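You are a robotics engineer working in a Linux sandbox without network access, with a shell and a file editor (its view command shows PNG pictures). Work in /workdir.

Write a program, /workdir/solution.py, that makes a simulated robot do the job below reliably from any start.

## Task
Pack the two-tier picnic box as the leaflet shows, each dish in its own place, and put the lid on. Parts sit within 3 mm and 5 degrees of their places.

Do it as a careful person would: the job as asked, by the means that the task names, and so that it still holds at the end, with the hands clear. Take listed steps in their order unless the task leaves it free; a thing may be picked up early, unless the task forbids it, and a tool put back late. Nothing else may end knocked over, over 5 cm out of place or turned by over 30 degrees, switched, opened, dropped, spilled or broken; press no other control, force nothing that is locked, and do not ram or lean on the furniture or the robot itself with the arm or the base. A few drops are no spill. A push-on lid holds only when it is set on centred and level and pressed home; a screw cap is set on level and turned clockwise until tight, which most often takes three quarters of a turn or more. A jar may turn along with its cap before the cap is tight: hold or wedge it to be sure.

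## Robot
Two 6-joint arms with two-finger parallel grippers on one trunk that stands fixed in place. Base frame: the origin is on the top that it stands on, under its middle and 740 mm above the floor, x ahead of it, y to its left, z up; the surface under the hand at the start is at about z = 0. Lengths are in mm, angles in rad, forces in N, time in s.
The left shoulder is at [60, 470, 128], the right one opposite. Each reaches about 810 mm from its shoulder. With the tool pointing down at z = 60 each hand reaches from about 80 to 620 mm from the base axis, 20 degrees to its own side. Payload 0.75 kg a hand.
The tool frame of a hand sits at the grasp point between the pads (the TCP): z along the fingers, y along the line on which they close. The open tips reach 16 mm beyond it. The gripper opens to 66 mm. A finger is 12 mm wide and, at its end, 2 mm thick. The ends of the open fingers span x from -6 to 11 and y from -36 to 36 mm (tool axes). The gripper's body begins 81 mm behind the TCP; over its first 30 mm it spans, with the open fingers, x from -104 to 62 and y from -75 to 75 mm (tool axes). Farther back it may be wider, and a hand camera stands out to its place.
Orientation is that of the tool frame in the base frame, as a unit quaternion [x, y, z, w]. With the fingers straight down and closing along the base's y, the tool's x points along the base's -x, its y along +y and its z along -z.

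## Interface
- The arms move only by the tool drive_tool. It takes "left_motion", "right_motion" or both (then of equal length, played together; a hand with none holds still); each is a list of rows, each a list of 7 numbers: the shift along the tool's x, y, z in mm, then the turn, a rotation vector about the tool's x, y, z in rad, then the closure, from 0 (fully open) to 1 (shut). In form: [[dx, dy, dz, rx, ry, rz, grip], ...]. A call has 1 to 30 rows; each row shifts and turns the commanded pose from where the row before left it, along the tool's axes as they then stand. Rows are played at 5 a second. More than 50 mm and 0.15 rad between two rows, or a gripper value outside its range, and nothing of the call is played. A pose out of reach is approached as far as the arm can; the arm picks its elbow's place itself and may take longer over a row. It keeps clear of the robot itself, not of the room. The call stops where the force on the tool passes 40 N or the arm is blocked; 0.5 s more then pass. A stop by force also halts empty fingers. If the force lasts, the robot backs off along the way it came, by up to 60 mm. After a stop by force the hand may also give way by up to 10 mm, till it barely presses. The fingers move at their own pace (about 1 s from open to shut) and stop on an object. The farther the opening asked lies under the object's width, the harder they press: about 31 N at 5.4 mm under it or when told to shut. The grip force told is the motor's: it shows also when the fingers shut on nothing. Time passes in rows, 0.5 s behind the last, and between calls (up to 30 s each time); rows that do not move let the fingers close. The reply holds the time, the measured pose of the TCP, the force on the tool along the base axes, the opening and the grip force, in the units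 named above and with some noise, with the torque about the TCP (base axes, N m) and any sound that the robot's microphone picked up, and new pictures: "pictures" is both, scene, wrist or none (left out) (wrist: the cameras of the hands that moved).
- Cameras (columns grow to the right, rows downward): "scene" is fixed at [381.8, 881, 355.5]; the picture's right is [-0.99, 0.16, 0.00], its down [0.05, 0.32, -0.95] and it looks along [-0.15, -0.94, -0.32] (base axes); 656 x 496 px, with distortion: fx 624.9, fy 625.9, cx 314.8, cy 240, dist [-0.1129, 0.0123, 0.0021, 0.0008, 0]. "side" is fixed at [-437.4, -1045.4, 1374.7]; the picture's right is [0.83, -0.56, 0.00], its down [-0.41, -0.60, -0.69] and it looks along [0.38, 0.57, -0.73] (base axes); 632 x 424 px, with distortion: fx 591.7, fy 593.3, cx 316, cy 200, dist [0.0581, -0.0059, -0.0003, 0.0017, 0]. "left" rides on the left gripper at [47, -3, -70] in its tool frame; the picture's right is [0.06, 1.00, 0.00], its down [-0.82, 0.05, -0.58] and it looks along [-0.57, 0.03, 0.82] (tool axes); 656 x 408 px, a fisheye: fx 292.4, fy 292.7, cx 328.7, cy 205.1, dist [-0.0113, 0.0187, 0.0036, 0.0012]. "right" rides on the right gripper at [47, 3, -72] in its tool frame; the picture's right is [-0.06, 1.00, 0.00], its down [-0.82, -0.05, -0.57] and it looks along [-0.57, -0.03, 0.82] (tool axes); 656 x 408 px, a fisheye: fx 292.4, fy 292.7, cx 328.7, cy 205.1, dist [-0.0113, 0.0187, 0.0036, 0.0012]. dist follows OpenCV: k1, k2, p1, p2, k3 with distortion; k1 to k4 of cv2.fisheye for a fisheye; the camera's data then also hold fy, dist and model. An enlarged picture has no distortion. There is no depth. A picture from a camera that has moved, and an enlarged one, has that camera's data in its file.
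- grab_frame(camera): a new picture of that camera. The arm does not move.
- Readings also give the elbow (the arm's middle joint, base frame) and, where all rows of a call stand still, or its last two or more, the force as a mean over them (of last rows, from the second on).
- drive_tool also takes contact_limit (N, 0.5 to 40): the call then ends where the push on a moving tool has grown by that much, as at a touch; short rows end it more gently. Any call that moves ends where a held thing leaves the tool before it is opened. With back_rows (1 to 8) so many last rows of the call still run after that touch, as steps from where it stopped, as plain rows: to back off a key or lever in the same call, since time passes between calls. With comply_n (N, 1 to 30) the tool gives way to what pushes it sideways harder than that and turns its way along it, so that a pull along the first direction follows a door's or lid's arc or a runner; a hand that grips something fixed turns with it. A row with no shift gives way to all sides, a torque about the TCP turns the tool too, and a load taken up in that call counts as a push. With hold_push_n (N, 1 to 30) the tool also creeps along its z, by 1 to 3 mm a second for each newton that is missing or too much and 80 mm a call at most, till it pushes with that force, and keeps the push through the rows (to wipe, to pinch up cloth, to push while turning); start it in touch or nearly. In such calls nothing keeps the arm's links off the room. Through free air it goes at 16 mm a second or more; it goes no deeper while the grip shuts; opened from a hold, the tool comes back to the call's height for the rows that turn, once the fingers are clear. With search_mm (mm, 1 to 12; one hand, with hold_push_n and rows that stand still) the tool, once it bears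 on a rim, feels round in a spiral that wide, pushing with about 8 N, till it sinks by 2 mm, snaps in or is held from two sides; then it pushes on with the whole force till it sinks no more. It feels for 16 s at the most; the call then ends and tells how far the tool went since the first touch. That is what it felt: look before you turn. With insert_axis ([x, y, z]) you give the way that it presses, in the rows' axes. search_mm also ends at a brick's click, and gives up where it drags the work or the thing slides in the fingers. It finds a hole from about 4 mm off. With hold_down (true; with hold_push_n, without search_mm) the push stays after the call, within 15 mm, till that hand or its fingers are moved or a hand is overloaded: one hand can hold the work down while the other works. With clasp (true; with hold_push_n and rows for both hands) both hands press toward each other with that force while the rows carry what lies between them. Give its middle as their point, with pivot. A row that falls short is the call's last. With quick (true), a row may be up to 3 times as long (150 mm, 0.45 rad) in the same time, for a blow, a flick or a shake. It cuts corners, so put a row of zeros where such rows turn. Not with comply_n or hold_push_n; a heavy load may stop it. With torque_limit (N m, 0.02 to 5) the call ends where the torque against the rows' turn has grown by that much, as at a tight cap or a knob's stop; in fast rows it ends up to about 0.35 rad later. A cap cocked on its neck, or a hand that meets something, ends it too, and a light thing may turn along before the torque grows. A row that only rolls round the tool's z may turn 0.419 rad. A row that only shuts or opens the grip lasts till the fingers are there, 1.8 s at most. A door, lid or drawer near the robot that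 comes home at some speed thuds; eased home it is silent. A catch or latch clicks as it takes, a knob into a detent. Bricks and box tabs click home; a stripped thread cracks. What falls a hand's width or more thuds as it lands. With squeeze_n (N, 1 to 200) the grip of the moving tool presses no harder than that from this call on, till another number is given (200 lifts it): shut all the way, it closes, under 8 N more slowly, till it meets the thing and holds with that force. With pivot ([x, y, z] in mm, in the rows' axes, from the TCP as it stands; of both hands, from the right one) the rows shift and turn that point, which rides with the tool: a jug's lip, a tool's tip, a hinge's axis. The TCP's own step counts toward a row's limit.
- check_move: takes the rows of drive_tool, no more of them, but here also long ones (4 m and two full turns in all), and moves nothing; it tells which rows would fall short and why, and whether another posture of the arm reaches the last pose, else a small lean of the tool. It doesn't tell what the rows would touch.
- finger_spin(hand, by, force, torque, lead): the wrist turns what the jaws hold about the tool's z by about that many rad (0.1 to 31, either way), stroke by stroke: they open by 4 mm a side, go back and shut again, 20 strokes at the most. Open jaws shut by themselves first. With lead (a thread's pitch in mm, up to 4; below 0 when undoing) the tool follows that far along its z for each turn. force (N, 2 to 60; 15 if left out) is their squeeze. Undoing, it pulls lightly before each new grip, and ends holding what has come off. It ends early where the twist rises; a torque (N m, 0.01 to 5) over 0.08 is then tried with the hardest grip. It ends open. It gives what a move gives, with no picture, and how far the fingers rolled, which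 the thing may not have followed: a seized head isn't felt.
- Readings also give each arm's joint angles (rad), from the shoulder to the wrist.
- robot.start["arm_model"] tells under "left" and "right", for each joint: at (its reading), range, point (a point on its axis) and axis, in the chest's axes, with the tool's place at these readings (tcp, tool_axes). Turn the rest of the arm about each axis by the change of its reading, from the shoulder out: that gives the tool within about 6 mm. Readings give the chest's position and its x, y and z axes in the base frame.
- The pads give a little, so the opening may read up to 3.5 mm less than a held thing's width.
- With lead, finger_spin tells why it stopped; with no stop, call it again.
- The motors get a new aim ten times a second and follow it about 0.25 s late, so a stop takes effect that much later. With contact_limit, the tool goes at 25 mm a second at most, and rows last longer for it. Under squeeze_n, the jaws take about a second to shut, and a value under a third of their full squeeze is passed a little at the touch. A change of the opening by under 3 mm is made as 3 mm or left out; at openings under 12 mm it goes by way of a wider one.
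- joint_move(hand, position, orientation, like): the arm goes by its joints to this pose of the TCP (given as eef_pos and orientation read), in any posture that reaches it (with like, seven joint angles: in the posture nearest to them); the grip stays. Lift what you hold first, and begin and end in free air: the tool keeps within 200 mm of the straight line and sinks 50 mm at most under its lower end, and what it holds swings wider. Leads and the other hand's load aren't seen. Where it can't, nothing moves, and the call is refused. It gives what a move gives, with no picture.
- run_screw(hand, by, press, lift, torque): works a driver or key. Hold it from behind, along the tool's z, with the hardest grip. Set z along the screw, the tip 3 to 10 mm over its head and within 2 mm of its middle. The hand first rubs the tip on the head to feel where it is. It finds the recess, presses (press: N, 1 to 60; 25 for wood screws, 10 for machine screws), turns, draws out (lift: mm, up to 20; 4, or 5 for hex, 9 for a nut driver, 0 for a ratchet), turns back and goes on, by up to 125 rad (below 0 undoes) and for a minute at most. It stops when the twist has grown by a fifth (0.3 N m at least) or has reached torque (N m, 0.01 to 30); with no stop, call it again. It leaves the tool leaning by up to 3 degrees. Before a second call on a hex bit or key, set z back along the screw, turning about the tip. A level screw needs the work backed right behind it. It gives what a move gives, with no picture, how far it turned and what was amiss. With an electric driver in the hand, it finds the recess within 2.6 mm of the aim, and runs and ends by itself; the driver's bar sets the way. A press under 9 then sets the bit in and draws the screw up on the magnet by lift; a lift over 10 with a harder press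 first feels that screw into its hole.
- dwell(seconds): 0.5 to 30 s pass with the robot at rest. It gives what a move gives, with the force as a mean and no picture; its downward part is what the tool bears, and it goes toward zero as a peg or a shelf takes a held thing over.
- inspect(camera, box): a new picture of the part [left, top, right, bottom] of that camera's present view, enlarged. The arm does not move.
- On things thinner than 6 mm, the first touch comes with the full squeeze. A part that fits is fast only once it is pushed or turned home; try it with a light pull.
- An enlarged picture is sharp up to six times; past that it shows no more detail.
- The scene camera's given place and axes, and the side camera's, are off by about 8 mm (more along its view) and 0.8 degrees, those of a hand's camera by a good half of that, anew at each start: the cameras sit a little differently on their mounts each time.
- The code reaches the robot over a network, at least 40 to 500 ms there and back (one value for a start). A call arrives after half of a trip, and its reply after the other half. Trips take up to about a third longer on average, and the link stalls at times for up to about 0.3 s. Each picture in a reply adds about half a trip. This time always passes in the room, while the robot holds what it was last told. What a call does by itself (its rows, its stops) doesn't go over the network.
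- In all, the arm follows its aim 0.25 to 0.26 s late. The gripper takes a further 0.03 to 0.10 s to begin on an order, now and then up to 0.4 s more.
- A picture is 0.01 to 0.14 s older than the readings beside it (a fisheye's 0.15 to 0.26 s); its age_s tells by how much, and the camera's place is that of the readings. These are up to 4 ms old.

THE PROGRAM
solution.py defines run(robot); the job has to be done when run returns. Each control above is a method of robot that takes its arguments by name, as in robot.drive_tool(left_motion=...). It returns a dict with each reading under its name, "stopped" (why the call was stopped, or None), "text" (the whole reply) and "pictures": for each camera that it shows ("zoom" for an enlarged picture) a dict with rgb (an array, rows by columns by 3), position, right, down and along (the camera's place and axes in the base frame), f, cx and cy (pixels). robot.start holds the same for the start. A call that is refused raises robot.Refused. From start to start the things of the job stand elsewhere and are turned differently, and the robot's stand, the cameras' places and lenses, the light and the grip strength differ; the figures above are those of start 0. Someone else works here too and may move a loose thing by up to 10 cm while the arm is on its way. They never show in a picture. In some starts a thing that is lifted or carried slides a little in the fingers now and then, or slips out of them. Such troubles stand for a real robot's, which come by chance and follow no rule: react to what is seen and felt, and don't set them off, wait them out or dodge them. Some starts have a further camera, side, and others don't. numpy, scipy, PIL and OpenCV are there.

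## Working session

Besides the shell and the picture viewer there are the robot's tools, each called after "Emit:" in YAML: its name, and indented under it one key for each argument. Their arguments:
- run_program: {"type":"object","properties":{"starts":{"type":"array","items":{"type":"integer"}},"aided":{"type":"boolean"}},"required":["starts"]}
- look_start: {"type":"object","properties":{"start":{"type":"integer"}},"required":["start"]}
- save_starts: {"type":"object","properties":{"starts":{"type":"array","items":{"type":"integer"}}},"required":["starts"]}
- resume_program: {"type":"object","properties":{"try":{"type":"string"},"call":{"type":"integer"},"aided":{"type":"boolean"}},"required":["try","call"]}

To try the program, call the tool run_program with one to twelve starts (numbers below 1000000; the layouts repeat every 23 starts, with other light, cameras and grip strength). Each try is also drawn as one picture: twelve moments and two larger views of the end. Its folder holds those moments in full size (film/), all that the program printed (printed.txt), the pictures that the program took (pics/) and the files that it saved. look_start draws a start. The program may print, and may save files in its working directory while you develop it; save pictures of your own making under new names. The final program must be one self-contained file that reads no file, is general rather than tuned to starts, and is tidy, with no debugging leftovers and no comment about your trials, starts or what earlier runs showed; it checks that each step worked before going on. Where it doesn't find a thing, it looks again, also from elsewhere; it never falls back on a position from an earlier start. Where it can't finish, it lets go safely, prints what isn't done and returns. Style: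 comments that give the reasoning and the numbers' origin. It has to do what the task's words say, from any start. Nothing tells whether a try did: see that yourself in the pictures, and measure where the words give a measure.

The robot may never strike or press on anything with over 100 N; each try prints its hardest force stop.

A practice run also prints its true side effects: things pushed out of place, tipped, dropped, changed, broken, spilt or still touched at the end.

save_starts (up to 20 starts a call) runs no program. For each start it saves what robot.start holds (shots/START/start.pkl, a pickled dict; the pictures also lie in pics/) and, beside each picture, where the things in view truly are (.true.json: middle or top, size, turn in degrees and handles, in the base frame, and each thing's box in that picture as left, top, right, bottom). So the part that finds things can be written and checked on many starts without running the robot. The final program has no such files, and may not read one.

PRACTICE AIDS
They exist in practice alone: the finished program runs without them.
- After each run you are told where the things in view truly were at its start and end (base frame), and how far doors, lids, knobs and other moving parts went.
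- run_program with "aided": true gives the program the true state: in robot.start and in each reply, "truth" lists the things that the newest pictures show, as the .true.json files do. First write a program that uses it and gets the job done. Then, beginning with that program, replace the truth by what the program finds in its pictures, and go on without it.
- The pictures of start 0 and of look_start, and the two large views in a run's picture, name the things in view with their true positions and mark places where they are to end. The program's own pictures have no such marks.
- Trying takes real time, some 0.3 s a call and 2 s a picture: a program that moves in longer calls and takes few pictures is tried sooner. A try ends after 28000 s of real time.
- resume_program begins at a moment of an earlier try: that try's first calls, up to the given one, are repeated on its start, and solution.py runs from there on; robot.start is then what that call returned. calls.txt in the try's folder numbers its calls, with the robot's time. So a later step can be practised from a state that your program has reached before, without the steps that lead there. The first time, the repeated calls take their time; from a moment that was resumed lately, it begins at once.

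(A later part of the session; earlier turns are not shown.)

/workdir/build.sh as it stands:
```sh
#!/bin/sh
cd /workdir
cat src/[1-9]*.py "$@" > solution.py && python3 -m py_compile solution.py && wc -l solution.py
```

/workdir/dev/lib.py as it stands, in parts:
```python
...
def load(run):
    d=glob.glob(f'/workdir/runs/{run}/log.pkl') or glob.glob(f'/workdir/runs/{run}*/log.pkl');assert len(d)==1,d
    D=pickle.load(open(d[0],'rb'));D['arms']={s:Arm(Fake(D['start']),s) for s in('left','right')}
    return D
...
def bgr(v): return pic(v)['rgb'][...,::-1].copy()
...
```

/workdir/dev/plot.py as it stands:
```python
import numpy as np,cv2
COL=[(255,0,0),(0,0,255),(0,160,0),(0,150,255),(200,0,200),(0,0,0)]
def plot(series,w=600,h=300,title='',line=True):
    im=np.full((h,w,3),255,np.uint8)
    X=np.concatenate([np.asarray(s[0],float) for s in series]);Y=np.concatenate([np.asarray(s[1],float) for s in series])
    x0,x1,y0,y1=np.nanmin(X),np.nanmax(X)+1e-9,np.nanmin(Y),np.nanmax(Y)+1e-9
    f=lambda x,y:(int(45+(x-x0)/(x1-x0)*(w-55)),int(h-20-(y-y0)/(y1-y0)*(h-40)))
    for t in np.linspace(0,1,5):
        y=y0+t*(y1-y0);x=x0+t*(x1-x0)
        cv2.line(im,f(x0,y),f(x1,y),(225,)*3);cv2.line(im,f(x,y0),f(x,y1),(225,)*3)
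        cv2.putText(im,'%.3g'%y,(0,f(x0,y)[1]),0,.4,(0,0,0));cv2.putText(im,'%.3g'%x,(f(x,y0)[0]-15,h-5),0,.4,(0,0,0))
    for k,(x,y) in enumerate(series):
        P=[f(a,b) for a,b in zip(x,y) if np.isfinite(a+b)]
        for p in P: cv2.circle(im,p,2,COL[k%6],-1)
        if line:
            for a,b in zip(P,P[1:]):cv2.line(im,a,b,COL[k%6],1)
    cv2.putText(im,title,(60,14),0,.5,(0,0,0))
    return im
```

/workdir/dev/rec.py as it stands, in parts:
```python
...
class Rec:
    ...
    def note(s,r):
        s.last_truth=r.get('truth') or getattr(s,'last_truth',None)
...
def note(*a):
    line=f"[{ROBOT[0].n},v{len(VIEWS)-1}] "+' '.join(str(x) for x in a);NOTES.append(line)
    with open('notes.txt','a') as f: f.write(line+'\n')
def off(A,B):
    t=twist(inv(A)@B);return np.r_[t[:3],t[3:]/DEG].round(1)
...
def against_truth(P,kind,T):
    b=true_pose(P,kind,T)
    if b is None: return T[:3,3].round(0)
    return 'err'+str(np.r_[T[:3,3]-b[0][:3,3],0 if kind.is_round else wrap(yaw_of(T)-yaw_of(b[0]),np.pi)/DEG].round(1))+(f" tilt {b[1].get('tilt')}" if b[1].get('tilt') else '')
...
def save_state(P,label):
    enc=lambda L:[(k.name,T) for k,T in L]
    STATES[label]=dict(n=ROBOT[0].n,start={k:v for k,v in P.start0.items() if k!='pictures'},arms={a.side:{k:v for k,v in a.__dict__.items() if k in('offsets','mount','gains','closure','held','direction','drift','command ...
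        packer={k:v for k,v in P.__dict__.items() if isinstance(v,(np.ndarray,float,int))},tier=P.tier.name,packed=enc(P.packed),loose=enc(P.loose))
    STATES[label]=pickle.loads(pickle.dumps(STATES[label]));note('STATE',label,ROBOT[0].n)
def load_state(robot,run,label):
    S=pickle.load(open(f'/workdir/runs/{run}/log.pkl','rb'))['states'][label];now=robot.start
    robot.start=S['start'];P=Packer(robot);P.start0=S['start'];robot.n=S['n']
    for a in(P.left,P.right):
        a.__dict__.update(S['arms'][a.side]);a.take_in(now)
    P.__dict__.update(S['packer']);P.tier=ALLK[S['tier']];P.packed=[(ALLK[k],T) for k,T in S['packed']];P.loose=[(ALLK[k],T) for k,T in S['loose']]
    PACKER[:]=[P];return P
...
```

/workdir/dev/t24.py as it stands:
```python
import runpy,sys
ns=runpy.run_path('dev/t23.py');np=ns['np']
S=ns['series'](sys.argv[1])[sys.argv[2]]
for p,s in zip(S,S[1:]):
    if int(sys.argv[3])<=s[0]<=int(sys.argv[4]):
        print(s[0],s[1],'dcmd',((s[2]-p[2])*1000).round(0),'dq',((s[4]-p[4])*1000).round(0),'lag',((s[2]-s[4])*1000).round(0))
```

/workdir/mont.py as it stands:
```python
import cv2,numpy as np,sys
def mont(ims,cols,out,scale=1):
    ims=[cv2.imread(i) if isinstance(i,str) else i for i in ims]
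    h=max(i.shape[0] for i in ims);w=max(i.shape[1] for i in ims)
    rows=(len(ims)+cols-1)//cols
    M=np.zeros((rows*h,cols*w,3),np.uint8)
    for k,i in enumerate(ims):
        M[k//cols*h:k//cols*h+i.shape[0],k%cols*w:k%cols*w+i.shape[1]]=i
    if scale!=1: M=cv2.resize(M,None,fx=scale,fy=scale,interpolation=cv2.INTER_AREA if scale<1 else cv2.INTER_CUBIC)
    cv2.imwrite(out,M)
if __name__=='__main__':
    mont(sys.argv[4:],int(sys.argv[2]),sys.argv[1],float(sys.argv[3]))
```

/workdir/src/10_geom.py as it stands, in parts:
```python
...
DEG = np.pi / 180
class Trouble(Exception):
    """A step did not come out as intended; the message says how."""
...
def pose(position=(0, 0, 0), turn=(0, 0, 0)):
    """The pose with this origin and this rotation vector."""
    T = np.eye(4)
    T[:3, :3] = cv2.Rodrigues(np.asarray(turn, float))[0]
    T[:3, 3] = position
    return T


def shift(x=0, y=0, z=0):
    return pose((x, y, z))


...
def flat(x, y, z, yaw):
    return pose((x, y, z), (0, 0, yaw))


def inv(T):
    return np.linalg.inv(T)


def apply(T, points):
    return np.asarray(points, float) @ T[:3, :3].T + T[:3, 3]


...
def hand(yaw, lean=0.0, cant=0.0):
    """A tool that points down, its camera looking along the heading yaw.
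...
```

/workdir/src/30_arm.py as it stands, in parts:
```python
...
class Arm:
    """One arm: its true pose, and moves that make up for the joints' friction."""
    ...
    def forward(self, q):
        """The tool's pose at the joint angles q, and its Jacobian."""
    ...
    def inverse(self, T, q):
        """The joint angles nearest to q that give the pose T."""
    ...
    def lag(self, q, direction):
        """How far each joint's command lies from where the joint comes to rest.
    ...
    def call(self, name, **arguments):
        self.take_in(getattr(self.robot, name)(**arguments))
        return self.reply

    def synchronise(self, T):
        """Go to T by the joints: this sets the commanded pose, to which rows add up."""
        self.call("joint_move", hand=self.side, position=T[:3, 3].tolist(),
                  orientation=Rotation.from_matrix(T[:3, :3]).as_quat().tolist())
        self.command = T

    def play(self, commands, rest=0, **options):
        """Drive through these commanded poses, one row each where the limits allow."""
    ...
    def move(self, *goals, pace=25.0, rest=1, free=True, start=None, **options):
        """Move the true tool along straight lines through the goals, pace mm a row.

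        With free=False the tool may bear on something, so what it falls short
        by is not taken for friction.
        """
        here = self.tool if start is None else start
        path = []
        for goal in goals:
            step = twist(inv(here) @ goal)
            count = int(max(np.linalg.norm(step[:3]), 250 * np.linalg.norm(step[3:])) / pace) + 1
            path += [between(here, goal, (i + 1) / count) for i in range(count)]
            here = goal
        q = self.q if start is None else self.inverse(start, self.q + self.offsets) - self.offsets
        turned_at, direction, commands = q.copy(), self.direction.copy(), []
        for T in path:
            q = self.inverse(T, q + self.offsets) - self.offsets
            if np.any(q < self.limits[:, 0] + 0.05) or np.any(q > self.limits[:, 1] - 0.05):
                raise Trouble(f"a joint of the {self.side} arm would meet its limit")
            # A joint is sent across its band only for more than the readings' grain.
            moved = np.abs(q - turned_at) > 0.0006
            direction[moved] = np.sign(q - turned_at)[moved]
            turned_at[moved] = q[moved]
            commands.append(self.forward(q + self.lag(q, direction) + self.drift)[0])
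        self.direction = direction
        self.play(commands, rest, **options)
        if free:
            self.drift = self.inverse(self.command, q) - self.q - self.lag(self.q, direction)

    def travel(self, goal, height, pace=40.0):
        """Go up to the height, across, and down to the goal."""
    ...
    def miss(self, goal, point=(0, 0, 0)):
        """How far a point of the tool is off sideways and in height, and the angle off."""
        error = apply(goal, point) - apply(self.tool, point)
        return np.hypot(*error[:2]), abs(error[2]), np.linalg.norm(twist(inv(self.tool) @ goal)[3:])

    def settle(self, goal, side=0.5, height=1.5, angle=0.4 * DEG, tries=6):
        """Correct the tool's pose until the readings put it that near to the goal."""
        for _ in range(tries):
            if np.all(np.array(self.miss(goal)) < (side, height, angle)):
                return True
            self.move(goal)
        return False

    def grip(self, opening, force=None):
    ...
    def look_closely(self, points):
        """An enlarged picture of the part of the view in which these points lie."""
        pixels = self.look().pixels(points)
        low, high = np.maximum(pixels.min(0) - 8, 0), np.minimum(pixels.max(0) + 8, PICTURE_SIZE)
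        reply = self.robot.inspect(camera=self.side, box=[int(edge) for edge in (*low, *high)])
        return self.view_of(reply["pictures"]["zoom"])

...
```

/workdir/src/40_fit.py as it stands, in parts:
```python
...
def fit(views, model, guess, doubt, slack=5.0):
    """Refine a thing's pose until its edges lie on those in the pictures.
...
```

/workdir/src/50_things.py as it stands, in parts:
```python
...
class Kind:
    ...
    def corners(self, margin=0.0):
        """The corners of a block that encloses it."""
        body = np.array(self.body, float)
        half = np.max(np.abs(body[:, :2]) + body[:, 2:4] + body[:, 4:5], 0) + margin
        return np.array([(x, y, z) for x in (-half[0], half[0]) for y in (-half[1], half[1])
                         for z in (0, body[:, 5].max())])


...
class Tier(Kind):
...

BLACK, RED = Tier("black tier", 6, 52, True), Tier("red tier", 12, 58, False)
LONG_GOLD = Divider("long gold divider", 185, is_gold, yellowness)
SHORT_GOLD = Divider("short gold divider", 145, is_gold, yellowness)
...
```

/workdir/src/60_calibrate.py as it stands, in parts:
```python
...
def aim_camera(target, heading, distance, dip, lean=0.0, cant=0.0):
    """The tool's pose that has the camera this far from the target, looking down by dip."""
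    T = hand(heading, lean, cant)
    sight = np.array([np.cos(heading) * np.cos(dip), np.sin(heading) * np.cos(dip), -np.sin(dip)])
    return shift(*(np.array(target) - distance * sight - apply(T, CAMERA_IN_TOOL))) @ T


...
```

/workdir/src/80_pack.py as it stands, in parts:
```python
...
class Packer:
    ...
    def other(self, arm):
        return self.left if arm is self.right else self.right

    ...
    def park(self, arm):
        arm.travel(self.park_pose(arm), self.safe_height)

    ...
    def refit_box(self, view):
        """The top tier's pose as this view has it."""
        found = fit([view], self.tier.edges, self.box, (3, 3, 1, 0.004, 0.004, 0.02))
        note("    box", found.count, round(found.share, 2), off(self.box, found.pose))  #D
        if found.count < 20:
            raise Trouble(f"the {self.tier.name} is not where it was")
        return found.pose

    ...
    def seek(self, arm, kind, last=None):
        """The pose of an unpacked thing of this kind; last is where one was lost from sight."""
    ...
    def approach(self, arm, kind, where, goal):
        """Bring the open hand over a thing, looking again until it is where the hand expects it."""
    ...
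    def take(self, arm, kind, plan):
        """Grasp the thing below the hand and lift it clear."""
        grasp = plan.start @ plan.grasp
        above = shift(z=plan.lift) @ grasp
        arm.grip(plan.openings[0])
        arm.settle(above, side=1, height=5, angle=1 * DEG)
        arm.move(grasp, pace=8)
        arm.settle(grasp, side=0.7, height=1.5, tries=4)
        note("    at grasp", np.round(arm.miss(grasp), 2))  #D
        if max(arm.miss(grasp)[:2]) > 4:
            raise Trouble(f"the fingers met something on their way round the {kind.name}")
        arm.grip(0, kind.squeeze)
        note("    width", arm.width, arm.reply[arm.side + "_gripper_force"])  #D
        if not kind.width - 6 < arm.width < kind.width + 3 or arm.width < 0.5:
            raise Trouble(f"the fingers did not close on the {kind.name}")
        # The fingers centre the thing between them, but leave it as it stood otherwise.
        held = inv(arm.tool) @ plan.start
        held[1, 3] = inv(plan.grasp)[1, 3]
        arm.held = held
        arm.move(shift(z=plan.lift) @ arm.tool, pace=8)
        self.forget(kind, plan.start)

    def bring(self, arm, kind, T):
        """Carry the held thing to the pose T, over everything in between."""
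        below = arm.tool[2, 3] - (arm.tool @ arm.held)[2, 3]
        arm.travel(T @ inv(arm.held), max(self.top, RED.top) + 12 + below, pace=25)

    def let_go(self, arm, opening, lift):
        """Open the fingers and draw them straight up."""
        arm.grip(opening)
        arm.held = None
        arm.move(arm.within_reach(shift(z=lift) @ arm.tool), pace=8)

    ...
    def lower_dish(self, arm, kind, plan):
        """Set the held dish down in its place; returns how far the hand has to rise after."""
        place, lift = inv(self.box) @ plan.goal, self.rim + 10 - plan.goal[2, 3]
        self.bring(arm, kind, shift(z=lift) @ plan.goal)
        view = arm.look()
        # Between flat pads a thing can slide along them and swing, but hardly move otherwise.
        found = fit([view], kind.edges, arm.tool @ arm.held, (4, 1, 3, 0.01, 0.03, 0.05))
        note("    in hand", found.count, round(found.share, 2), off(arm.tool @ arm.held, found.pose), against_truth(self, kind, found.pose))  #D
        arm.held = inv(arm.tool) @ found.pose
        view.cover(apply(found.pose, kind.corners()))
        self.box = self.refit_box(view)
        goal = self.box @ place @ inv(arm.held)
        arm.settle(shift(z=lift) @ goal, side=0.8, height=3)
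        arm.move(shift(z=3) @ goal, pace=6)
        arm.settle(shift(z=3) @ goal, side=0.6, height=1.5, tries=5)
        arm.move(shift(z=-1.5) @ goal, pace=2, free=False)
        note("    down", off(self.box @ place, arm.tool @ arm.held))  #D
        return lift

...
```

```bash
cd /workdir && python3 dev/t24.py 018_start2 right 4 60; python3 - <<'E'
exec(open('/workdir/dev/lib.py').read())
D=load('018_start2');print(D['log'][20][3]['text'])
E
```

```text
4 7 dcmd [   3.    4.  118.    0. -111.    7.] dq [  3.  10.  85.   3. -92.   1.] lag [  5. -12.  14.   1. -10.   4.]
5 2 dcmd [  1. -51.  19.  -7. -14.   1.] dq [  4. -12.  28.  -5. -18.   3.] lag [  2. -51.   5.  -2.  -6.   2.]
6 2 dcmd [ -7.  50. -23.   7.   9.  -7.] dq [ -0.  13. -19.   2.   6.   1.] lag [ -5. -13.   1.   3.  -2.  -6.]
7 2 dcmd [ -3. -51.  24.   0.  -7.  -3.] dq [-7. -5.  3.  2.  1. -7.] lag [ -1. -59.  22.   2. -10.  -2.]
8 2 dcmd [ 8. -1.  7. -7. -3.  9.] dq [ 3. -6. 16. -5. -4.  4.] lag [  3. -54.  13.   0.  -9.   4.]
9 2 dcmd [  1.  49. -23.   8.   6.   1.] dq [ 1.  6. -8.  6.  2.  1.] lag [  3. -11.  -2.   3.  -5.   3.]
10 2 dcmd [  -7.   -0. -120.   -8.  117.   -8.] dq [  -2.    2. -121.   -4.  118.   -2.] lag [ -3. -14.  -1.  -1.  -5.  -3.]
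11 7 dcmd [   5.   -4.  134.    6. -123.    6.] dq [  -1.   -3.  119.    3. -123.   -1.] lag [  3. -15.  13.   3.  -6.   4.]
12 3 dcmd [  2. -39.   1.  -5.   9.   2.] dq [ 1. -1.  1.  0. 10.  1.] lag [  4. -53.  13.  -3.  -6.   5.]
13 3 dcmd [  1.  -0. -12.  -1.  -3.   1.] dq [ 3. -1. -1. -4. -7.  2.] lag [  2. -51.   2.   0.  -3.   4.]
14 3 dcmd [-4. 31.  0.  5.  3. -5.] dq [-2.  1.  1.  5.  3. -1.] lag [ -0. -21.   1.  -0.  -3.  -0.]
15 3 dcmd [-0. -0.  0. -4. -3. -0.] dq [-0. -0.  3.  0. -3. -0.] lag [ -0. -21.  -2.  -4.  -3.  -0.]
16 3 dcmd [-0. -0. -3. -2.  3. -0.] dq [0. 0. 0. 0. 0. 0.] lag [ -0. -21.  -5.  -6.   0.  -0.]
17 3 dcmd [   7.  -43. -107.    2.  114.    8.] dq [   1.  -15. -104.   -3.  114.    2.] lag [  5. -49.  -8.  -1.   0.   6.]
18 8 dcmd [  -5.   59.  115.    6. -117.   -6.] dq [   2.   15.  113.    0. -118.   -1.] lag [-2. -5. -6.  4.  1.  1.]
19 8 dcmd [ -3.  -0. -24.   0.  10.  -0.] dq [ -1.   8. -25.   2.  17.  -1.] lag [ -4. -12.  -4.   2.  -6.   2.]
20 14 dcmd [ -2. -38.  10.  -4.  -4.   4.] dq [-4. -0.  6. -2. -7.  6.] lag [ -2. -50.  -1.   1.  -3.  -0.]
21 5 dcmd [ 5. -7.  7.  3. -4. -3.] dq [  1. -10.  13.   3. -10.  -0.] lag [  2. -47.  -6.   2.   3.  -3.]
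22 13 dcmd [ -0.  38. -17.  -3.   8.  -5.] dq [  1.   0. -11.  -1.   4.  -4.] lag [  1.  -9. -13.   0.   6.  -4.]
23 6 dcmd [-3.  2. 10.  0.  1. -1.] dq [-1.  5. -5.  2.  7. -1.] lag [ -1. -12.   2.  -2.  -0.  -4.]
24 2 dcmd [  -4.   23. -161.   -1.  131.    2.] dq [  -1.   13. -134.   -2.  119.   -1.] lag [ -4.  -2. -26.  -0.  12.  -1.]
25 7 dcmd [   5.  -61.  157.    0. -130.    6.] dq [   0.  -10.  121.   -1. -105.    1.] lag [  1. -53.  10.   1. -13.   4.]
26 5 dcmd [  1.  -6.  22.   6. -20.   1.] dq [ -0. -12.  32.   6. -32.  -1.] lag [  2. -47.  -1.   1.  -2.   6.]
27 16 dcmd [  1.  45. -14.  -5.   5.   2.] dq [ 3.  5. -1. -3.  1.  3.] lag [  1.  -7. -13.  -1.   2.   5.]
28 5 dcmd [-5.  1. -9. -1. 10. -7.] dq [ -3.   3. -12.   0.   9.  -1.] lag [ -2.  -8. -10.  -2.   3.  -1.]
29 15 dcmd [  4. -46.  23.  -1.   1.   0.] dq [ 1. -0.  1. -4. 10. -0.] lag [  2. -54.  11.   0.  -6.  -0.]
30 5 dcmd [ -0.  -1.   1.   8. -16.  -0.] dq [ -1.  -4.   8.  10. -15.   1.] lag [  2. -51.   4.  -2.  -7.  -2.]
31 15 dcmd [  47.  149. -291. -141.  -82. 1108.] dq [  44.  117. -290. -136.  -85. 1102.] lag [  6. -20.   3.  -7.  -5.   4.]
32 7 dcmd [  4.  50.  19.  -7. -25.   3.] dq [  8.  33.  40. -12. -33.   8.] lag [  2.  -3. -18.  -2.   4.  -1.]
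33 2 dcmd [ -8.  17. -49.  10.  19. -11.] dq [  0.  27. -60.   6.  25.  -2.] lag [ -6. -13.  -7.   2.  -2. -10.]
34 2 dcmd [ -4. -57.  39.  -6. -16.  -3.] dq [ -7. -16.  29.  -1. -12.  -9.] lag [ -3. -55.   3.  -3.  -6.  -4.]
35 2 dcmd [  7.  53. -18.   0.   6.  11.] dq [ 2. 12. -9. -2. -4.  1.] lag [  1. -14.  -6.  -1.   3.   6.]
36 2 dcmd [  0. -53.  19.   7.   5.   5.] dq [-0. -2. -2.  7. 23.  4.] lag [  2. -65.  14.  -1. -15.   7.]
37 2 dcmd [  1.  -4.   7. -10. -23.   1.] dq [  0. -10.  12.  -6. -29.   4.] lag [  3. -59.   9.  -6.  -9.   4.]
38 2 dcmd [  4. -30. -62.  -1.  61. -11.] dq [  6. -35. -43.  -5.  57.  -3.] lag [  0. -54. -10.  -2.  -5.  -4.]
39 7 dcmd [-10.  87.  51.  10. -51.   0.] dq [ -5.  44.  40.   8. -48.   3.] lag [ -5. -11.   2.  -0.  -7.  -7.]
40 3 dcmd [ -1. -43. -14.  -7.   7.  -3.] dq [ -1.  -0. -32.  -5.  15.  -5.] lag [ -5. -54.  20.  -2. -15.  -5.]
41 3 dcmd [-0. -3. 10.  4. -3.  4.] dq [-0.  0. -0.  1.  2.  1.] lag [ -4. -57.  30.  -0. -21.  -2.]
42 3 dcmd [ -0.  -3.  30.   1. -14.   0.] dq [ -1.  -2.  41.   2. -21.  -0.] lag [ -4. -58.  19.  -1. -14.  -2.]
43 3 dcmd [  3.  -1. -40.  -4.  18.   1.] dq [  0.   2. -36.  -2.  18.   0.] lag [ -0. -61.  15.  -4. -14.  -1.]
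44 3 dcmd [ 1. -3. 10.  4. -3.  0.] dq [ 1. -3.  9. -1. -5. -0.] lag [ -0. -62.  16.   1. -13.  -1.]
45 2 dcmd [ 11. -55.  -1.  -8.  32.   7.] dq [  9. -52.  -7.  -3.  27.   4.] lag [  1. -64.  22.  -3.  -9.   2.]
46 8 dcmd [-13.  98.  23.  11. -39.  -8.] dq [ -6.  47.  53.   5. -47.   3.] lag [ -5. -12.  -8.   3.  -0.  -9.]
47 10 dcmd [ -3.   5. -42.   1.  17.  -7.] dq [ -3.  13. -58.   3.  29.  -9.] lag [ -4. -20.   8.   1. -12.  -7.]
48 17 dcmd [  3. -40.  10.  -4.  -4.   4.] dq [ -0. -10.  28.  -1. -14.  -3.] lag [ -1. -50.  -9.  -2.  -2.  -0.]
49 16 dcmd [ 1. 33.  1. -1. -2.  5.] dq [  1.   3. -18.  -6.   9.  10.] lag [ -1. -20.   9.   2. -13.  -6.]
50 7 dcmd [ -0.  -0.  18.   5. -11.  -8.] dq [  0.  -2.  20.   6. -15.  -7.] lag [ -1. -18.   8.   0.  -9.  -8.]
51 8 dcmd [ -0.   2. -29.  -4.  17.   4.] dq [ 0.  1. -9. -0.  8.  2.] lag [ -1. -17. -12.  -3.  -0.  -6.]
52 3 dcmd [  4. -98.   7.  -3.  28.   1.] dq [  1. -58.  -5.  -4.  32.  -2.] lag [  2. -57.  -1.  -1.  -4.  -2.]
53 8 dcmd [ -5. 105.  12.   8. -41.   2.] dq [  1.  57.  17.   4. -47.  -1.] lag [-4. -9. -6.  2.  1.  1.]
54 6 dcmd [ -2.   2. -19.  -7.  15.   2.] dq [ -1.   7. -18.  -4.  12.   4.] lag [ -5. -14.  -7.  -0.   4.  -0.]
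55 18 dcmd [ -1. -47.  14.   5.  -5.  -5.] dq [-3. -9.  9.  3.  3.  1.] lag [ -2. -53.  -1.   2.  -4.  -7.]
56 23 dcmd [ 5. 47.  4.  0. -5. -2.] dq [ 3. 13. -4. -1. -3. -7.] lag [ -0. -19.   7.   3.  -6.  -2.]
57 20 dcmd [  0. -47.   8.   0.  -2.   7.] dq [ 0. -9.  8.  4.  2.  2.] lag [ -1. -57.   7.  -2. -10.   3.]
58 5 dcmd [-4. -1.  0. -5. -5.  2.] dq [-2. -0. -2. -2. -2.  4.] lag [ -2. -58.   9.  -5. -13.   2.]
59 15 dcmd [ 103. -261.  294.  140.  201. -968.] dq [  97. -270.  297.  135.  189. -960.] lag [  4. -50.   6.   1.  -1.  -6.]
60 8 dcmd [   1.   61.  100.   -7. -117.   -4.] dq [   5.   28.   96.   -7. -108.   -7.] lag [ -0. -16.  10.   1.  -9.  -4.]
time: 30.6
left_eef_pos: [232.9, 398.2, 276.2]
left_orientation: [-0.001, 1.0, 0.003, -0.007]
left_wrist_force: [3.0, -1.5, 2.5]
left_mean force: [3.13, -1.66, 1.72]
left_moment: [-0.06, -0.08, 0.01]
left_gripper_width: 65.9
left_gripper_force: 0.1
left_joint angles: [0.393, -0.541, 0.0, 1.909, 0.0, 1.789, 0.394]
left_elbow: [-35.9, 510.2, 416.0]
right_eef_pos: [339.9, -18.1, 99.7]
right_orientation: [-0.705, 0.709, 0.001, 0.001]
right_wrist_force: [4.2, 6.2, -0.3]
right_mean force: [4.44, 6.3, -0.1]
right_moment: [-0.07, -0.01, -0.03]
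right_gripper_width: 65.9
right_gripper_force: 0.0
right_joint angles: [1.016, 0.667, 0.0, 0.995, 0.002, 1.478, -0.552]
right_elbow: [183.0, -272.1, 326.9]
right joints allow a turn about the tool's z of: [3.491, -2.443]
chest position: [-0.2, -0.0, 128.1]
chest axes: [[1.0, 0.0, 0.0], [0.0, 1.0, 0.0], [0.0, 0.0, 1.0]]
```

```bash
cd /workdir && cat > dev/e12.py <<'E'
def body(robot):
    R=Arm(robot,'right');L=Arm(robot,'left');L.synchronise(shift(230,400,280)@hand(0))
    G=shift(330,-40,100)@hand(60*DEG);R.synchronise(G);R.move(G);np.set_printoptions(precision=2)
    R.play([R.forward(R.q+R.lag(R.q,np.zeros(6)))[0]],2)
    def raw(rows): R.call('drive_tool',right_motion=[list(r)+[0.0] for r in rows])
    for size in(0,0.2,.45,.9,1.1,1.5,2.5,4,.2):
        P=[];F=[]
        for i in range(10):
            raw([[0,0,size,0,0,0],[0,0,-size,0,0,0]]+[[0]*6]*5);P.append(R.read[:3,3]);F.append(R.reply['right_mean force'])
        note('z',size,'dP',np.diff(P,axis=0).std(0),'F',np.std(F,0),np.array(F)[:,1])
    for size in(.001,.002,.004,.008):
        P=[];F=[]
        for i in range(8):
            raw([[0,0,0,0,0,size],[0,0,0,0,0,-size]]+[[0]*6]*5);P.append(R.read[:3,3]);F.append(R.reply['right_mean force'])
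        note('rz',size,'dP',np.diff(P,axis=0).std(0),'F',np.std(F,0),np.array(F)[:,1])
E
./build.sh dev/rec.py dev/e12.py
```

```text
1372 solution.py
```

Emit:
run_program:
  starts: [2]
  aided: true

```text
start 2: the program ran to its end; ended at 245 s after 126 calls; force stops 0; side effects: none; picture: runs/019_start2/film.png
truly, at the start (base frame, mm): red tier middle [380.0, -249.0, 29.0], turned -79.0 degrees; black lid middle [148.0, 251.0, 21.0], turned -102.0 degrees; long gold divider middle [136.0, 12.0, 25.0], turned -115.0 degrees; short gold divider middle [172.0, -5.0, 25.0], turned -115.0 degrees; green divider middle [100.0, 29.0, 25.0], turned -115.0 degrees; black bean cup middle [208.0, -119.0, 17.0], turned 97.0 degrees; green bean cup middle [225.0, -323.0, 17.0], turned 94.0 degrees; potato salad cup middle [126.0, -198.0, 17.0], turned 102.0 degrees; carrot salad cup middle [78.0, -321.0, 17.0], turned 73.0 degrees; rice barrel middle [353.0, 231.0, 19.0], turned -86.0 degrees; rice barrel middle [353.0, 306.0, 19.0], turned -93.0 degrees; rice barrel middle [353.0, 381.0, 19.0], turned -88.0 degrees; sushi roll middle [432.0, 210.0, 18.0], turned 90.0 degrees; sushi roll middle [432.0, 274.0, 18.0], turned 160.0 degrees; sushi roll middle [432.0, 338.0, 18.0], turned -130.0 degrees; sushi roll middle [432.0, 402.0, 18.0], turned -60.0 degrees
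truly, at the end (base frame, mm): red tier middle [380.0, -249.0, 29.0], turned -79.0 degrees; black lid middle [148.0, 251.0, 21.0], turned -102.0 degrees; long gold divider middle [136.0, 12.0, 25.0], turned -115.0 degrees; short gold divider middle [172.0, -5.0, 25.0], turned -115.0 degrees; green divider middle [100.0, 29.0, 25.0], turned -115.0 degrees; black bean cup middle [208.0, -119.0, 17.0], turned 97.0 degrees; green bean cup middle [225.0, -323.0, 17.0], turned 94.0 degrees; potato salad cup middle [126.0, -198.0, 17.0], turned 102.0 degrees; carrot salad cup middle [78.0, -321.0, 17.0], turned 73.0 degrees; rice barrel middle [353.0, 231.0, 19.0], turned -86.0 degrees; rice barrel middle [353.0, 306.0, 19.0], turned -93.0 degrees; rice barrel middle [353.0, 381.0, 19.0], turned -88.0 degrees; sushi roll middle [432.0, 210.0, 18.0], turned 90.0 degrees; sushi roll middle [432.0, 274.0, 18.0], turned 160.0 degrees; sushi roll middle [432.0, 338.0, 18.0], turned -130.0 degrees; sushi roll middle [432.0, 402.0, 18.0], turned -60.0 degrees
```

```bash
cd /workdir && cat runs/019_start2/notes.txt
```

```text
[14,v-1] z 0 dP [0.   0.   0.03] F [0.09 0.06 0.07] [4.31 4.41 4.36 4.26 4.3  4.34 4.37 4.2  4.27 4.22]
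[24,v-1] z 0.2 dP [0. 0. 0.] F [1.37 2.25 0.84] [-0.91 -0.9  -1.29 -2.12 -1.89  2.42  3.62  3.53 -2.01  2.13]
[34,v-1] z 0.45 dP [0. 0. 0.] F [1.05 1.85 0.59] [ 2.03 -1.25  2.55 -1.02 -2.04 -1.9  -1.16  2.44 -1.04  2.19]
[44,v-1] z 0.9 dP [0. 0. 0.] F [0.81 1.29 0.53] [-0.9   1.9  -1.02  2.9   0.01 -1.38  0.98 -0.21 -0.34 -0.09]
[54,v-1] z 1.1 dP [0.11 0.23 0.41] F [1.18 1.93 0.85] [-2.17 -0.83 -1.29 -1.24 -3.24  1.25  2.51  1.49  1.54  2.36]
[64,v-1] z 1.5 dP [0.21 0.28 0.59] F [1.54 2.4  0.96] [-2.    0.84  3.73  2.01  3.69  3.05 -0.54 -2.11 -2.87 -1.12]
[74,v-1] z 2.5 dP [0.03 0.03 0.03] F [0.89 1.46 0.59] [ 2.03  1.   -2.37 -1.02 -2.32 -0.83 -0.96 -0.62 -1.78  1.39]
[84,v-1] z 4 dP [0.18 0.23 0.37] F [0.88 1.29 0.57] [ 3.18 -0.38 -0.82  2.35 -0.24 -0.15  0.07 -0.3   1.74  1.23]
[94,v-1] z 0.2 dP [0.03 0.09 0.  ] F [0.77 1.38 0.46] [ 0.01  1.25  1.51 -1.95 -2.3  -2.09 -2.26 -1.72 -1.72 -0.53]
[102,v-1] rz 0.001 dP [0.07 0.21 0.52] F [1.14 1.67 0.71] [-0.51 -1.41 -0.48  3.15 -1.93 -2.37 -2.27 -0.3 ]
[110,v-1] rz 0.002 dP [0. 0. 0.] F [0.82 1.26 0.38] [-0.12  1.83  2.   -1.09  2.35  2.2  -0.03 -0.04]
[118,v-1] rz 0.004 dP [0.03 0.07 0.1 ] F [0.97 1.58 0.49] [-1.4  -1.48  1.91 -0.22 -1.49 -3.14 -2.08  1.18]
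[126,v-1] rz 0.008 dP [0. 0. 0.] F [0.91 1.44 0.56] [ 1.42 -1.81 -2.01 -2.04  1.37 -1.08 -2.04 -2.16]
```

```bash
cd /workdir && python3 - <<'E'
p='src/30_arm.py';s=open(p).read()
s=s.replace('''            # A joint is sent across its band only for more than the readings' grain.
            moved = np.abs(q - turned_at) > 0.0006''','''            # A joint is sent across its band only for more than about half a millimetre.
            moved = np.abs(q - turned_at) > 0.0012''')
s=s.replace('''            self.drift = self.inverse(self.command, q) - self.q - self.lag(self.q, direction)
''','''            # The aim scatters by about a millimetre, so one move's miss counts only in part.
            self.drift += 0.4 * (self.inverse(self.command, q) - self.q - self.lag(self.q, direction) - self.drift)
''')
s=s.replace('def settle(self, goal, side=0.5, height=1.5, angle=0.4 * DEG, tries=6):','def settle(self, goal, side=1.0, height=2.0, angle=0.6 * DEG, tries=6):')
s=s.replace('''            self.move(goal)
        return False''','''            self.move(goal)
        note("      unsettled", np.round(self.miss(goal), 3).tolist())  #D
        return False''')
open(p,'w').write(s)
p='src/50_things.py';s=open(p).read()
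s=s.replace('Tier("black tier", 6,','Tier("black tier", 5,')
open(p,'w').write(s)
p='src/80_pack.py';s=open(p).read()
s=s.replace('arm.settle(above, side=1, height=5, angle=1 * DEG)','arm.settle(above, side=1.5, height=6, angle=1 * DEG)').replace('arm.settle(grasp, side=0.7, height=1.5, tries=4)','arm.settle(grasp, side=1.2, height=1.5, angle=1 * DEG)')
s=s.replace('arm.settle(shift(z=lift) @ goal, side=0.8, height=3)','arm.settle(shift(z=lift) @ goal, side=1.5, height=5, angle=1 * DEG)').replace('arm.settle(shift(z=3) @ goal, side=0.6, height=1.5, tries=5)','arm.settle(shift(z=3) @ goal, side=0.9, height=2, angle=1 * DEG)')
s+='''
    # -- parts that fit closely ---------------------------------------------------

    def watch_from(self, eye, heading):
        """Set the idle arm's camera where it sees the whole box, out of the other hand's way."""
        eye.travel(aim_camera((*self.box[:2, 3], self.rim), heading, 330, 42 * DEG, 20 * DEG), self.safe_height)

    def watch(self, eye, kind, guess, doubt):
        """The pose of a part at the box, measured against the box's rim in the same picture."""
        view = eye.look_closely(np.vstack([apply(self.box, self.tier.corners()), apply(guess, kind.corners())]))
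        box = self.refit_box(view)
        found = fit([view], kind.edges, box @ inv(self.box) @ guess, doubt)
        T = self.box @ inv(box) @ found.pose
        note("    watch", found.count, round(found.share, 2), "vs guess", off(guess, T), "in box", off(self.box, T), against_truth(self, kind, T))  #D
        if found.count < 30:
            raise Trouble(f"the {kind.name} is not where the hand should have it")
        return T

    def put(self, arm, T, **options):
        arm.move(T @ inv(arm.held), **options)

    def lower_divider(self, arm, kind, plan):
        eye, goal = self.other(arm), plan.goal
        at_rim = shift(z=self.rim - goal[2, 3]) @ goal
        self.bring(arm, kind, shift(z=14) @ at_rim)
        self.watch_from(eye, -45 * DEG)
        between_pads = (4, 1, 3, 0.01, 0.05, 0.01)
        arm.held = inv(arm.tool) @ self.watch(eye, kind, arm.tool @ arm.held, between_pads)
        # It is only 1 mm shorter than the room for it. So its far end dips in
        # first, 4 mm short of the wall, and slides up to that; then the near end fits.
        slope = pose(turn=(0, 12 / kind.length, 0))
        entry = at_rim @ shift(x=-4, z=1) @ slope
        self.put(arm, shift(z=9) @ entry)
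        arm.settle(shift(z=9) @ entry @ inv(arm.held))
        self.put(arm, entry, pace=4)
        arm.settle(entry @ inv(arm.held), side=1.5, height=1.5)
        self.watch(eye, kind, arm.tool @ arm.held, between_pads)
        self.put(arm, at_rim @ shift(x=1.5, z=1) @ slope, at_rim @ shift(x=1.5, z=-5), pace=1.5, free=False)
        self.watch(eye, kind, arm.tool @ arm.held, between_pads)
        self.put(arm, shift(z=-3) @ goal, pace=3, free=False)
        note("    down", off(goal, arm.tool @ arm.held), arm.reply[arm.side + "_wrist_force"])  #D
        self.watch(eye, kind, arm.tool @ arm.held, between_pads)

    def pack_divider(self, arm, kind, place):
        plan = self.approach(arm, kind, self.seek(arm, kind), self.box @ place)
        self.take(arm, kind, plan)
        self.lower_divider(arm, kind, plan)
        self.let_go(arm, 14, 50)
        self.watch(self.other(arm), kind, plan.goal, (1, 1, 5, 0.01, 0.05, 0.01))
        self.park(self.other(arm))
'''
s=s.replace("        arm.move(T @ inv(arm.held), **options)","        arm.move(*(T @ inv(arm.held) for T in poses), **options)").replace("def put(self, arm, T, **options)","def put(self, arm, *poses, **options)")
open(p,'w').write(s)
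E
cat > dev/e13.py <<'E'
def body(robot):
    P=load_state(robot,'015_start2','ready');L,R=P.left,P.right
    for k,pl in((LONG_GOLD,flat(0,0,5,0)),(SHORT_GOLD,flat(0,0,5,np.pi/2))):
        TAG[0]=k.name;P.pack_divider(R,k,pl);P.packed.append((k,pl));save_state(P,k.name)
E
./build.sh dev/rec.py dev/e13.py
```

```text
1413 solution.py
```

Emit:
resume_program:
  try: "015_start2"
  call: 48
  aided: true

```text
start 2: the program ran to its end; ended at 126 s after 26 calls; force stops 0; side effects: picnic long is still touched; picture: runs/020_start2/film.png
truly, at the start (base frame, mm): red tier middle [380.0, -249.0, 29.0], turned -79.0 degrees; black lid middle [148.0, 251.0, 21.0], turned -102.0 degrees; long gold divider middle [136.0, 12.0, 25.0], turned -115.0 degrees; short gold divider middle [172.0, -5.0, 25.0], turned -115.0 degrees; green divider middle [100.0, 29.0, 25.0], turned -115.0 degrees; black bean cup middle [208.0, -119.0, 17.0], turned 97.0 degrees; green bean cup middle [225.0, -323.0, 17.0], turned 94.0 degrees; potato salad cup middle [126.0, -198.0, 17.0], turned 102.0 degrees; carrot salad cup middle [78.0, -321.0, 17.0], turned 73.0 degrees; rice barrel middle [353.0, 231.0, 19.0], turned -86.0 degrees; rice barrel middle [353.0, 306.0, 19.0], turned -93.0 degrees; rice barrel middle [353.0, 381.0, 19.0], turned -88.0 degrees; sushi roll middle [432.0, 210.0, 18.0], turned 90.0 degrees; sushi roll middle [432.0, 274.0, 18.0], turned 160.0 degrees; sushi roll middle [432.0, 338.0, 18.0], turned -130.0 degrees; sushi roll middle [432.0, 402.0, 18.0], turned -60.0 degrees
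truly, at the end (base frame, mm): red tier middle [380.0, -249.0, 29.0], turned -79.0 degrees; black lid middle [148.0, 251.0, 21.0], turned -102.0 degrees; long gold divider middle [340.0, 2.0, 24.0], turned -90.0 degrees; short gold divider middle [174.0, -5.0, 25.0], turned -115.0 degrees; green divider middle [101.0, 29.0, 25.0], turned -115.0 degrees; black bean cup middle [208.0, -119.0, 17.0], turned 97.0 degrees; green bean cup middle [225.0, -323.0, 17.0], turned 94.0 degrees; potato salad cup middle [126.0, -198.0, 17.0], turned 102.0 degrees; carrot salad cup middle [78.0, -321.0, 17.0], turned 73.0 degrees; rice barrel middle [353.0, 231.0, 19.0], turned -86.0 degrees; rice barrel middle [353.0, 306.0, 19.0], turned -93.0 degrees; rice barrel middle [353.0, 381.0, 19.0], turned -88.0 degrees; sushi roll middle [432.0, 210.0, 18.0], turned 90.0 degrees; sushi roll middle [432.0, 274.0, 18.0], turned 160.0 degrees; sushi roll middle [432.0, 338.0, 18.0], turned -130.0 degrees; sushi roll middle [432.0, 402.0, 18.0], turned -60.0 degrees
_divider(R,k,pl);P.packed.append((k,pl));save_state(P,k.name)
                  ~~~~~~~~~~~~~~^^^^^^^^
  File "solution.py", line 1334, in pack_divider
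    self.lower_divider(arm, kind, plan)
    ~~~~~~~~~~~~~~~~~~^^^^^^^^^^^^^^^^^
  File "solution.py", line 1329, in lower_divider
    self.watch(eye, kind, arm.tool @ arm.held, between_pads)
    ~~~~~~~~~~^^^^^^^^^^^^^^^^^^^^^^^^^^^^^^^^^^^^^^^^^^^^^^
  File "solution.py", line 1303, in watch
    raise Trouble(f"the {kind.name} is not where the hand should have it")
<run_path>.Trouble: the long gold divider is not where the hand should have it
```

```bash
cd /workdir && ls runs | tail -2; cat runs/020*/notes.txt
```

```text
019_start2
020_start2
[49,v-1]   plan long gold divider 0.2 (0, 15, array([53. , 24.9])) 65 90
[51,v0]     sight [(101, 0.93, 'err[ 3.7  7.6 -0.7 -0.2]')]
[51,v0]   plan long gold divider 0.2 (0, 15, array([53., 24.])) 65 90
[53,v1]     sight [(102, 0.99, 'err[ 3.5  7.4 -1.7 -0.2]')]
[57,v1]     at grasp [0.2 1.1 0. ]
[58,v1]     width 2.7 33.3
[63,v3]     box 127 0.86 [-0.7  0.2 -0.6  0.   0.2  0.1]
[63,v3]     watch 88 0.65 vs guess [-8.2 -1.5  2.8 -0.2  0.2  0.5] in box [  10.5    1.7   65.9    0.8    0.2 -179.2] err[ 0.7 -1.5 -0.1  0.8]
[68,v5]     box 119 0.8 [-0.7  0.2 -0.6  0.   0.1  0.1]
[68,v5]     watch 80 0.59 vs guess [ 0.2 -0.6 -0.6 -0.3 -0.1 -0.3] in box [  3.3   0.6  53.5  -5.7  -0.4 179.7] err[ 1.6 -3.2 -0.5 -0.3] tilt 4
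[71,v7]     box 115 0.77 [-2.9  0.2 -0.6 -0.   0.1 -0. ]
[71,v7]     watch 87 0.64 vs guess [-2.4 -0.6 -0.8 -0.3 -0.2 -0.1] in box [  1.5   1.7  46.8  -0.2  -0.2 179.9] err[ 1.8 -4.5 -1.2 -0.1]
[72,v7]     down [ 0.4 -0.4 -0.5  0.2  0.3  0.1] [2.0, 4.6, 12.5]
[74,v9]     box 103 0.69 [-3.1  0.3 -0.6  0.1  0.  -0.2]
[74,v9]     watch 16 0.12 vs guess [-7.8 -0.   1.4  0.   3.1  0.3] in box [   7.4    0.5    5.9    5.3   -0.3 -179.5] err[ 0.5 -9.4  0.9  0.4]
[74,v9] Traceback (most recent call last):
  File "solution.py", line 1407, in run
    try: body(robot)
         ~~~~^^^^^^^
  File "solution.py", line 1413, in body
    TAG[0]=k.name;P.pack_divider(R,k,pl);P.packed.append((k,pl));save_state(P,k.name)
                  ~~~~~~~~~~~~~~^^^^^^^^
  File "solution.py", line 1334, in pack_divider
    self.lower_divider(arm, kind, plan)
    ~~~~~~~~~~~~~~~~~~^^^^^^^^^^^^^^^^^
  File "solution.py", line 1329, in lower_divider
    self.watch(eye, kind, arm.tool @ arm.held, between_pads)
    ~~~~~~~~~~^^^^^^^^^^^^^^^^^^^^^^^^^^^^^^^^^^^^^^^^^^^^^^
  File "solution.py", line 1303, in watch
    raise Trouble(f"the {kind.name} is not where the hand should have it")
<run_path>.Trouble: the long gold divider is not where the hand should have it
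```

```bash
cd /workdir && cat > dev/show.py <<'E'
exec(open('dev/lib.py').read())
D=load(sys.argv[1]);V=D['views'];ids=[int(i) for i in sys.argv[4:]]
ims=[cv2.putText(bgr(V[i]),str(i),(5,25),0,.8,(255,255,0),2) for i in ids]
mont(ims,int(sys.argv[2]),'v/a.png',float(sys.argv[3]))
E
python3 dev/show.py 020 3 0.8 1 2 3 5 7 9
```

```text
(no output)
```

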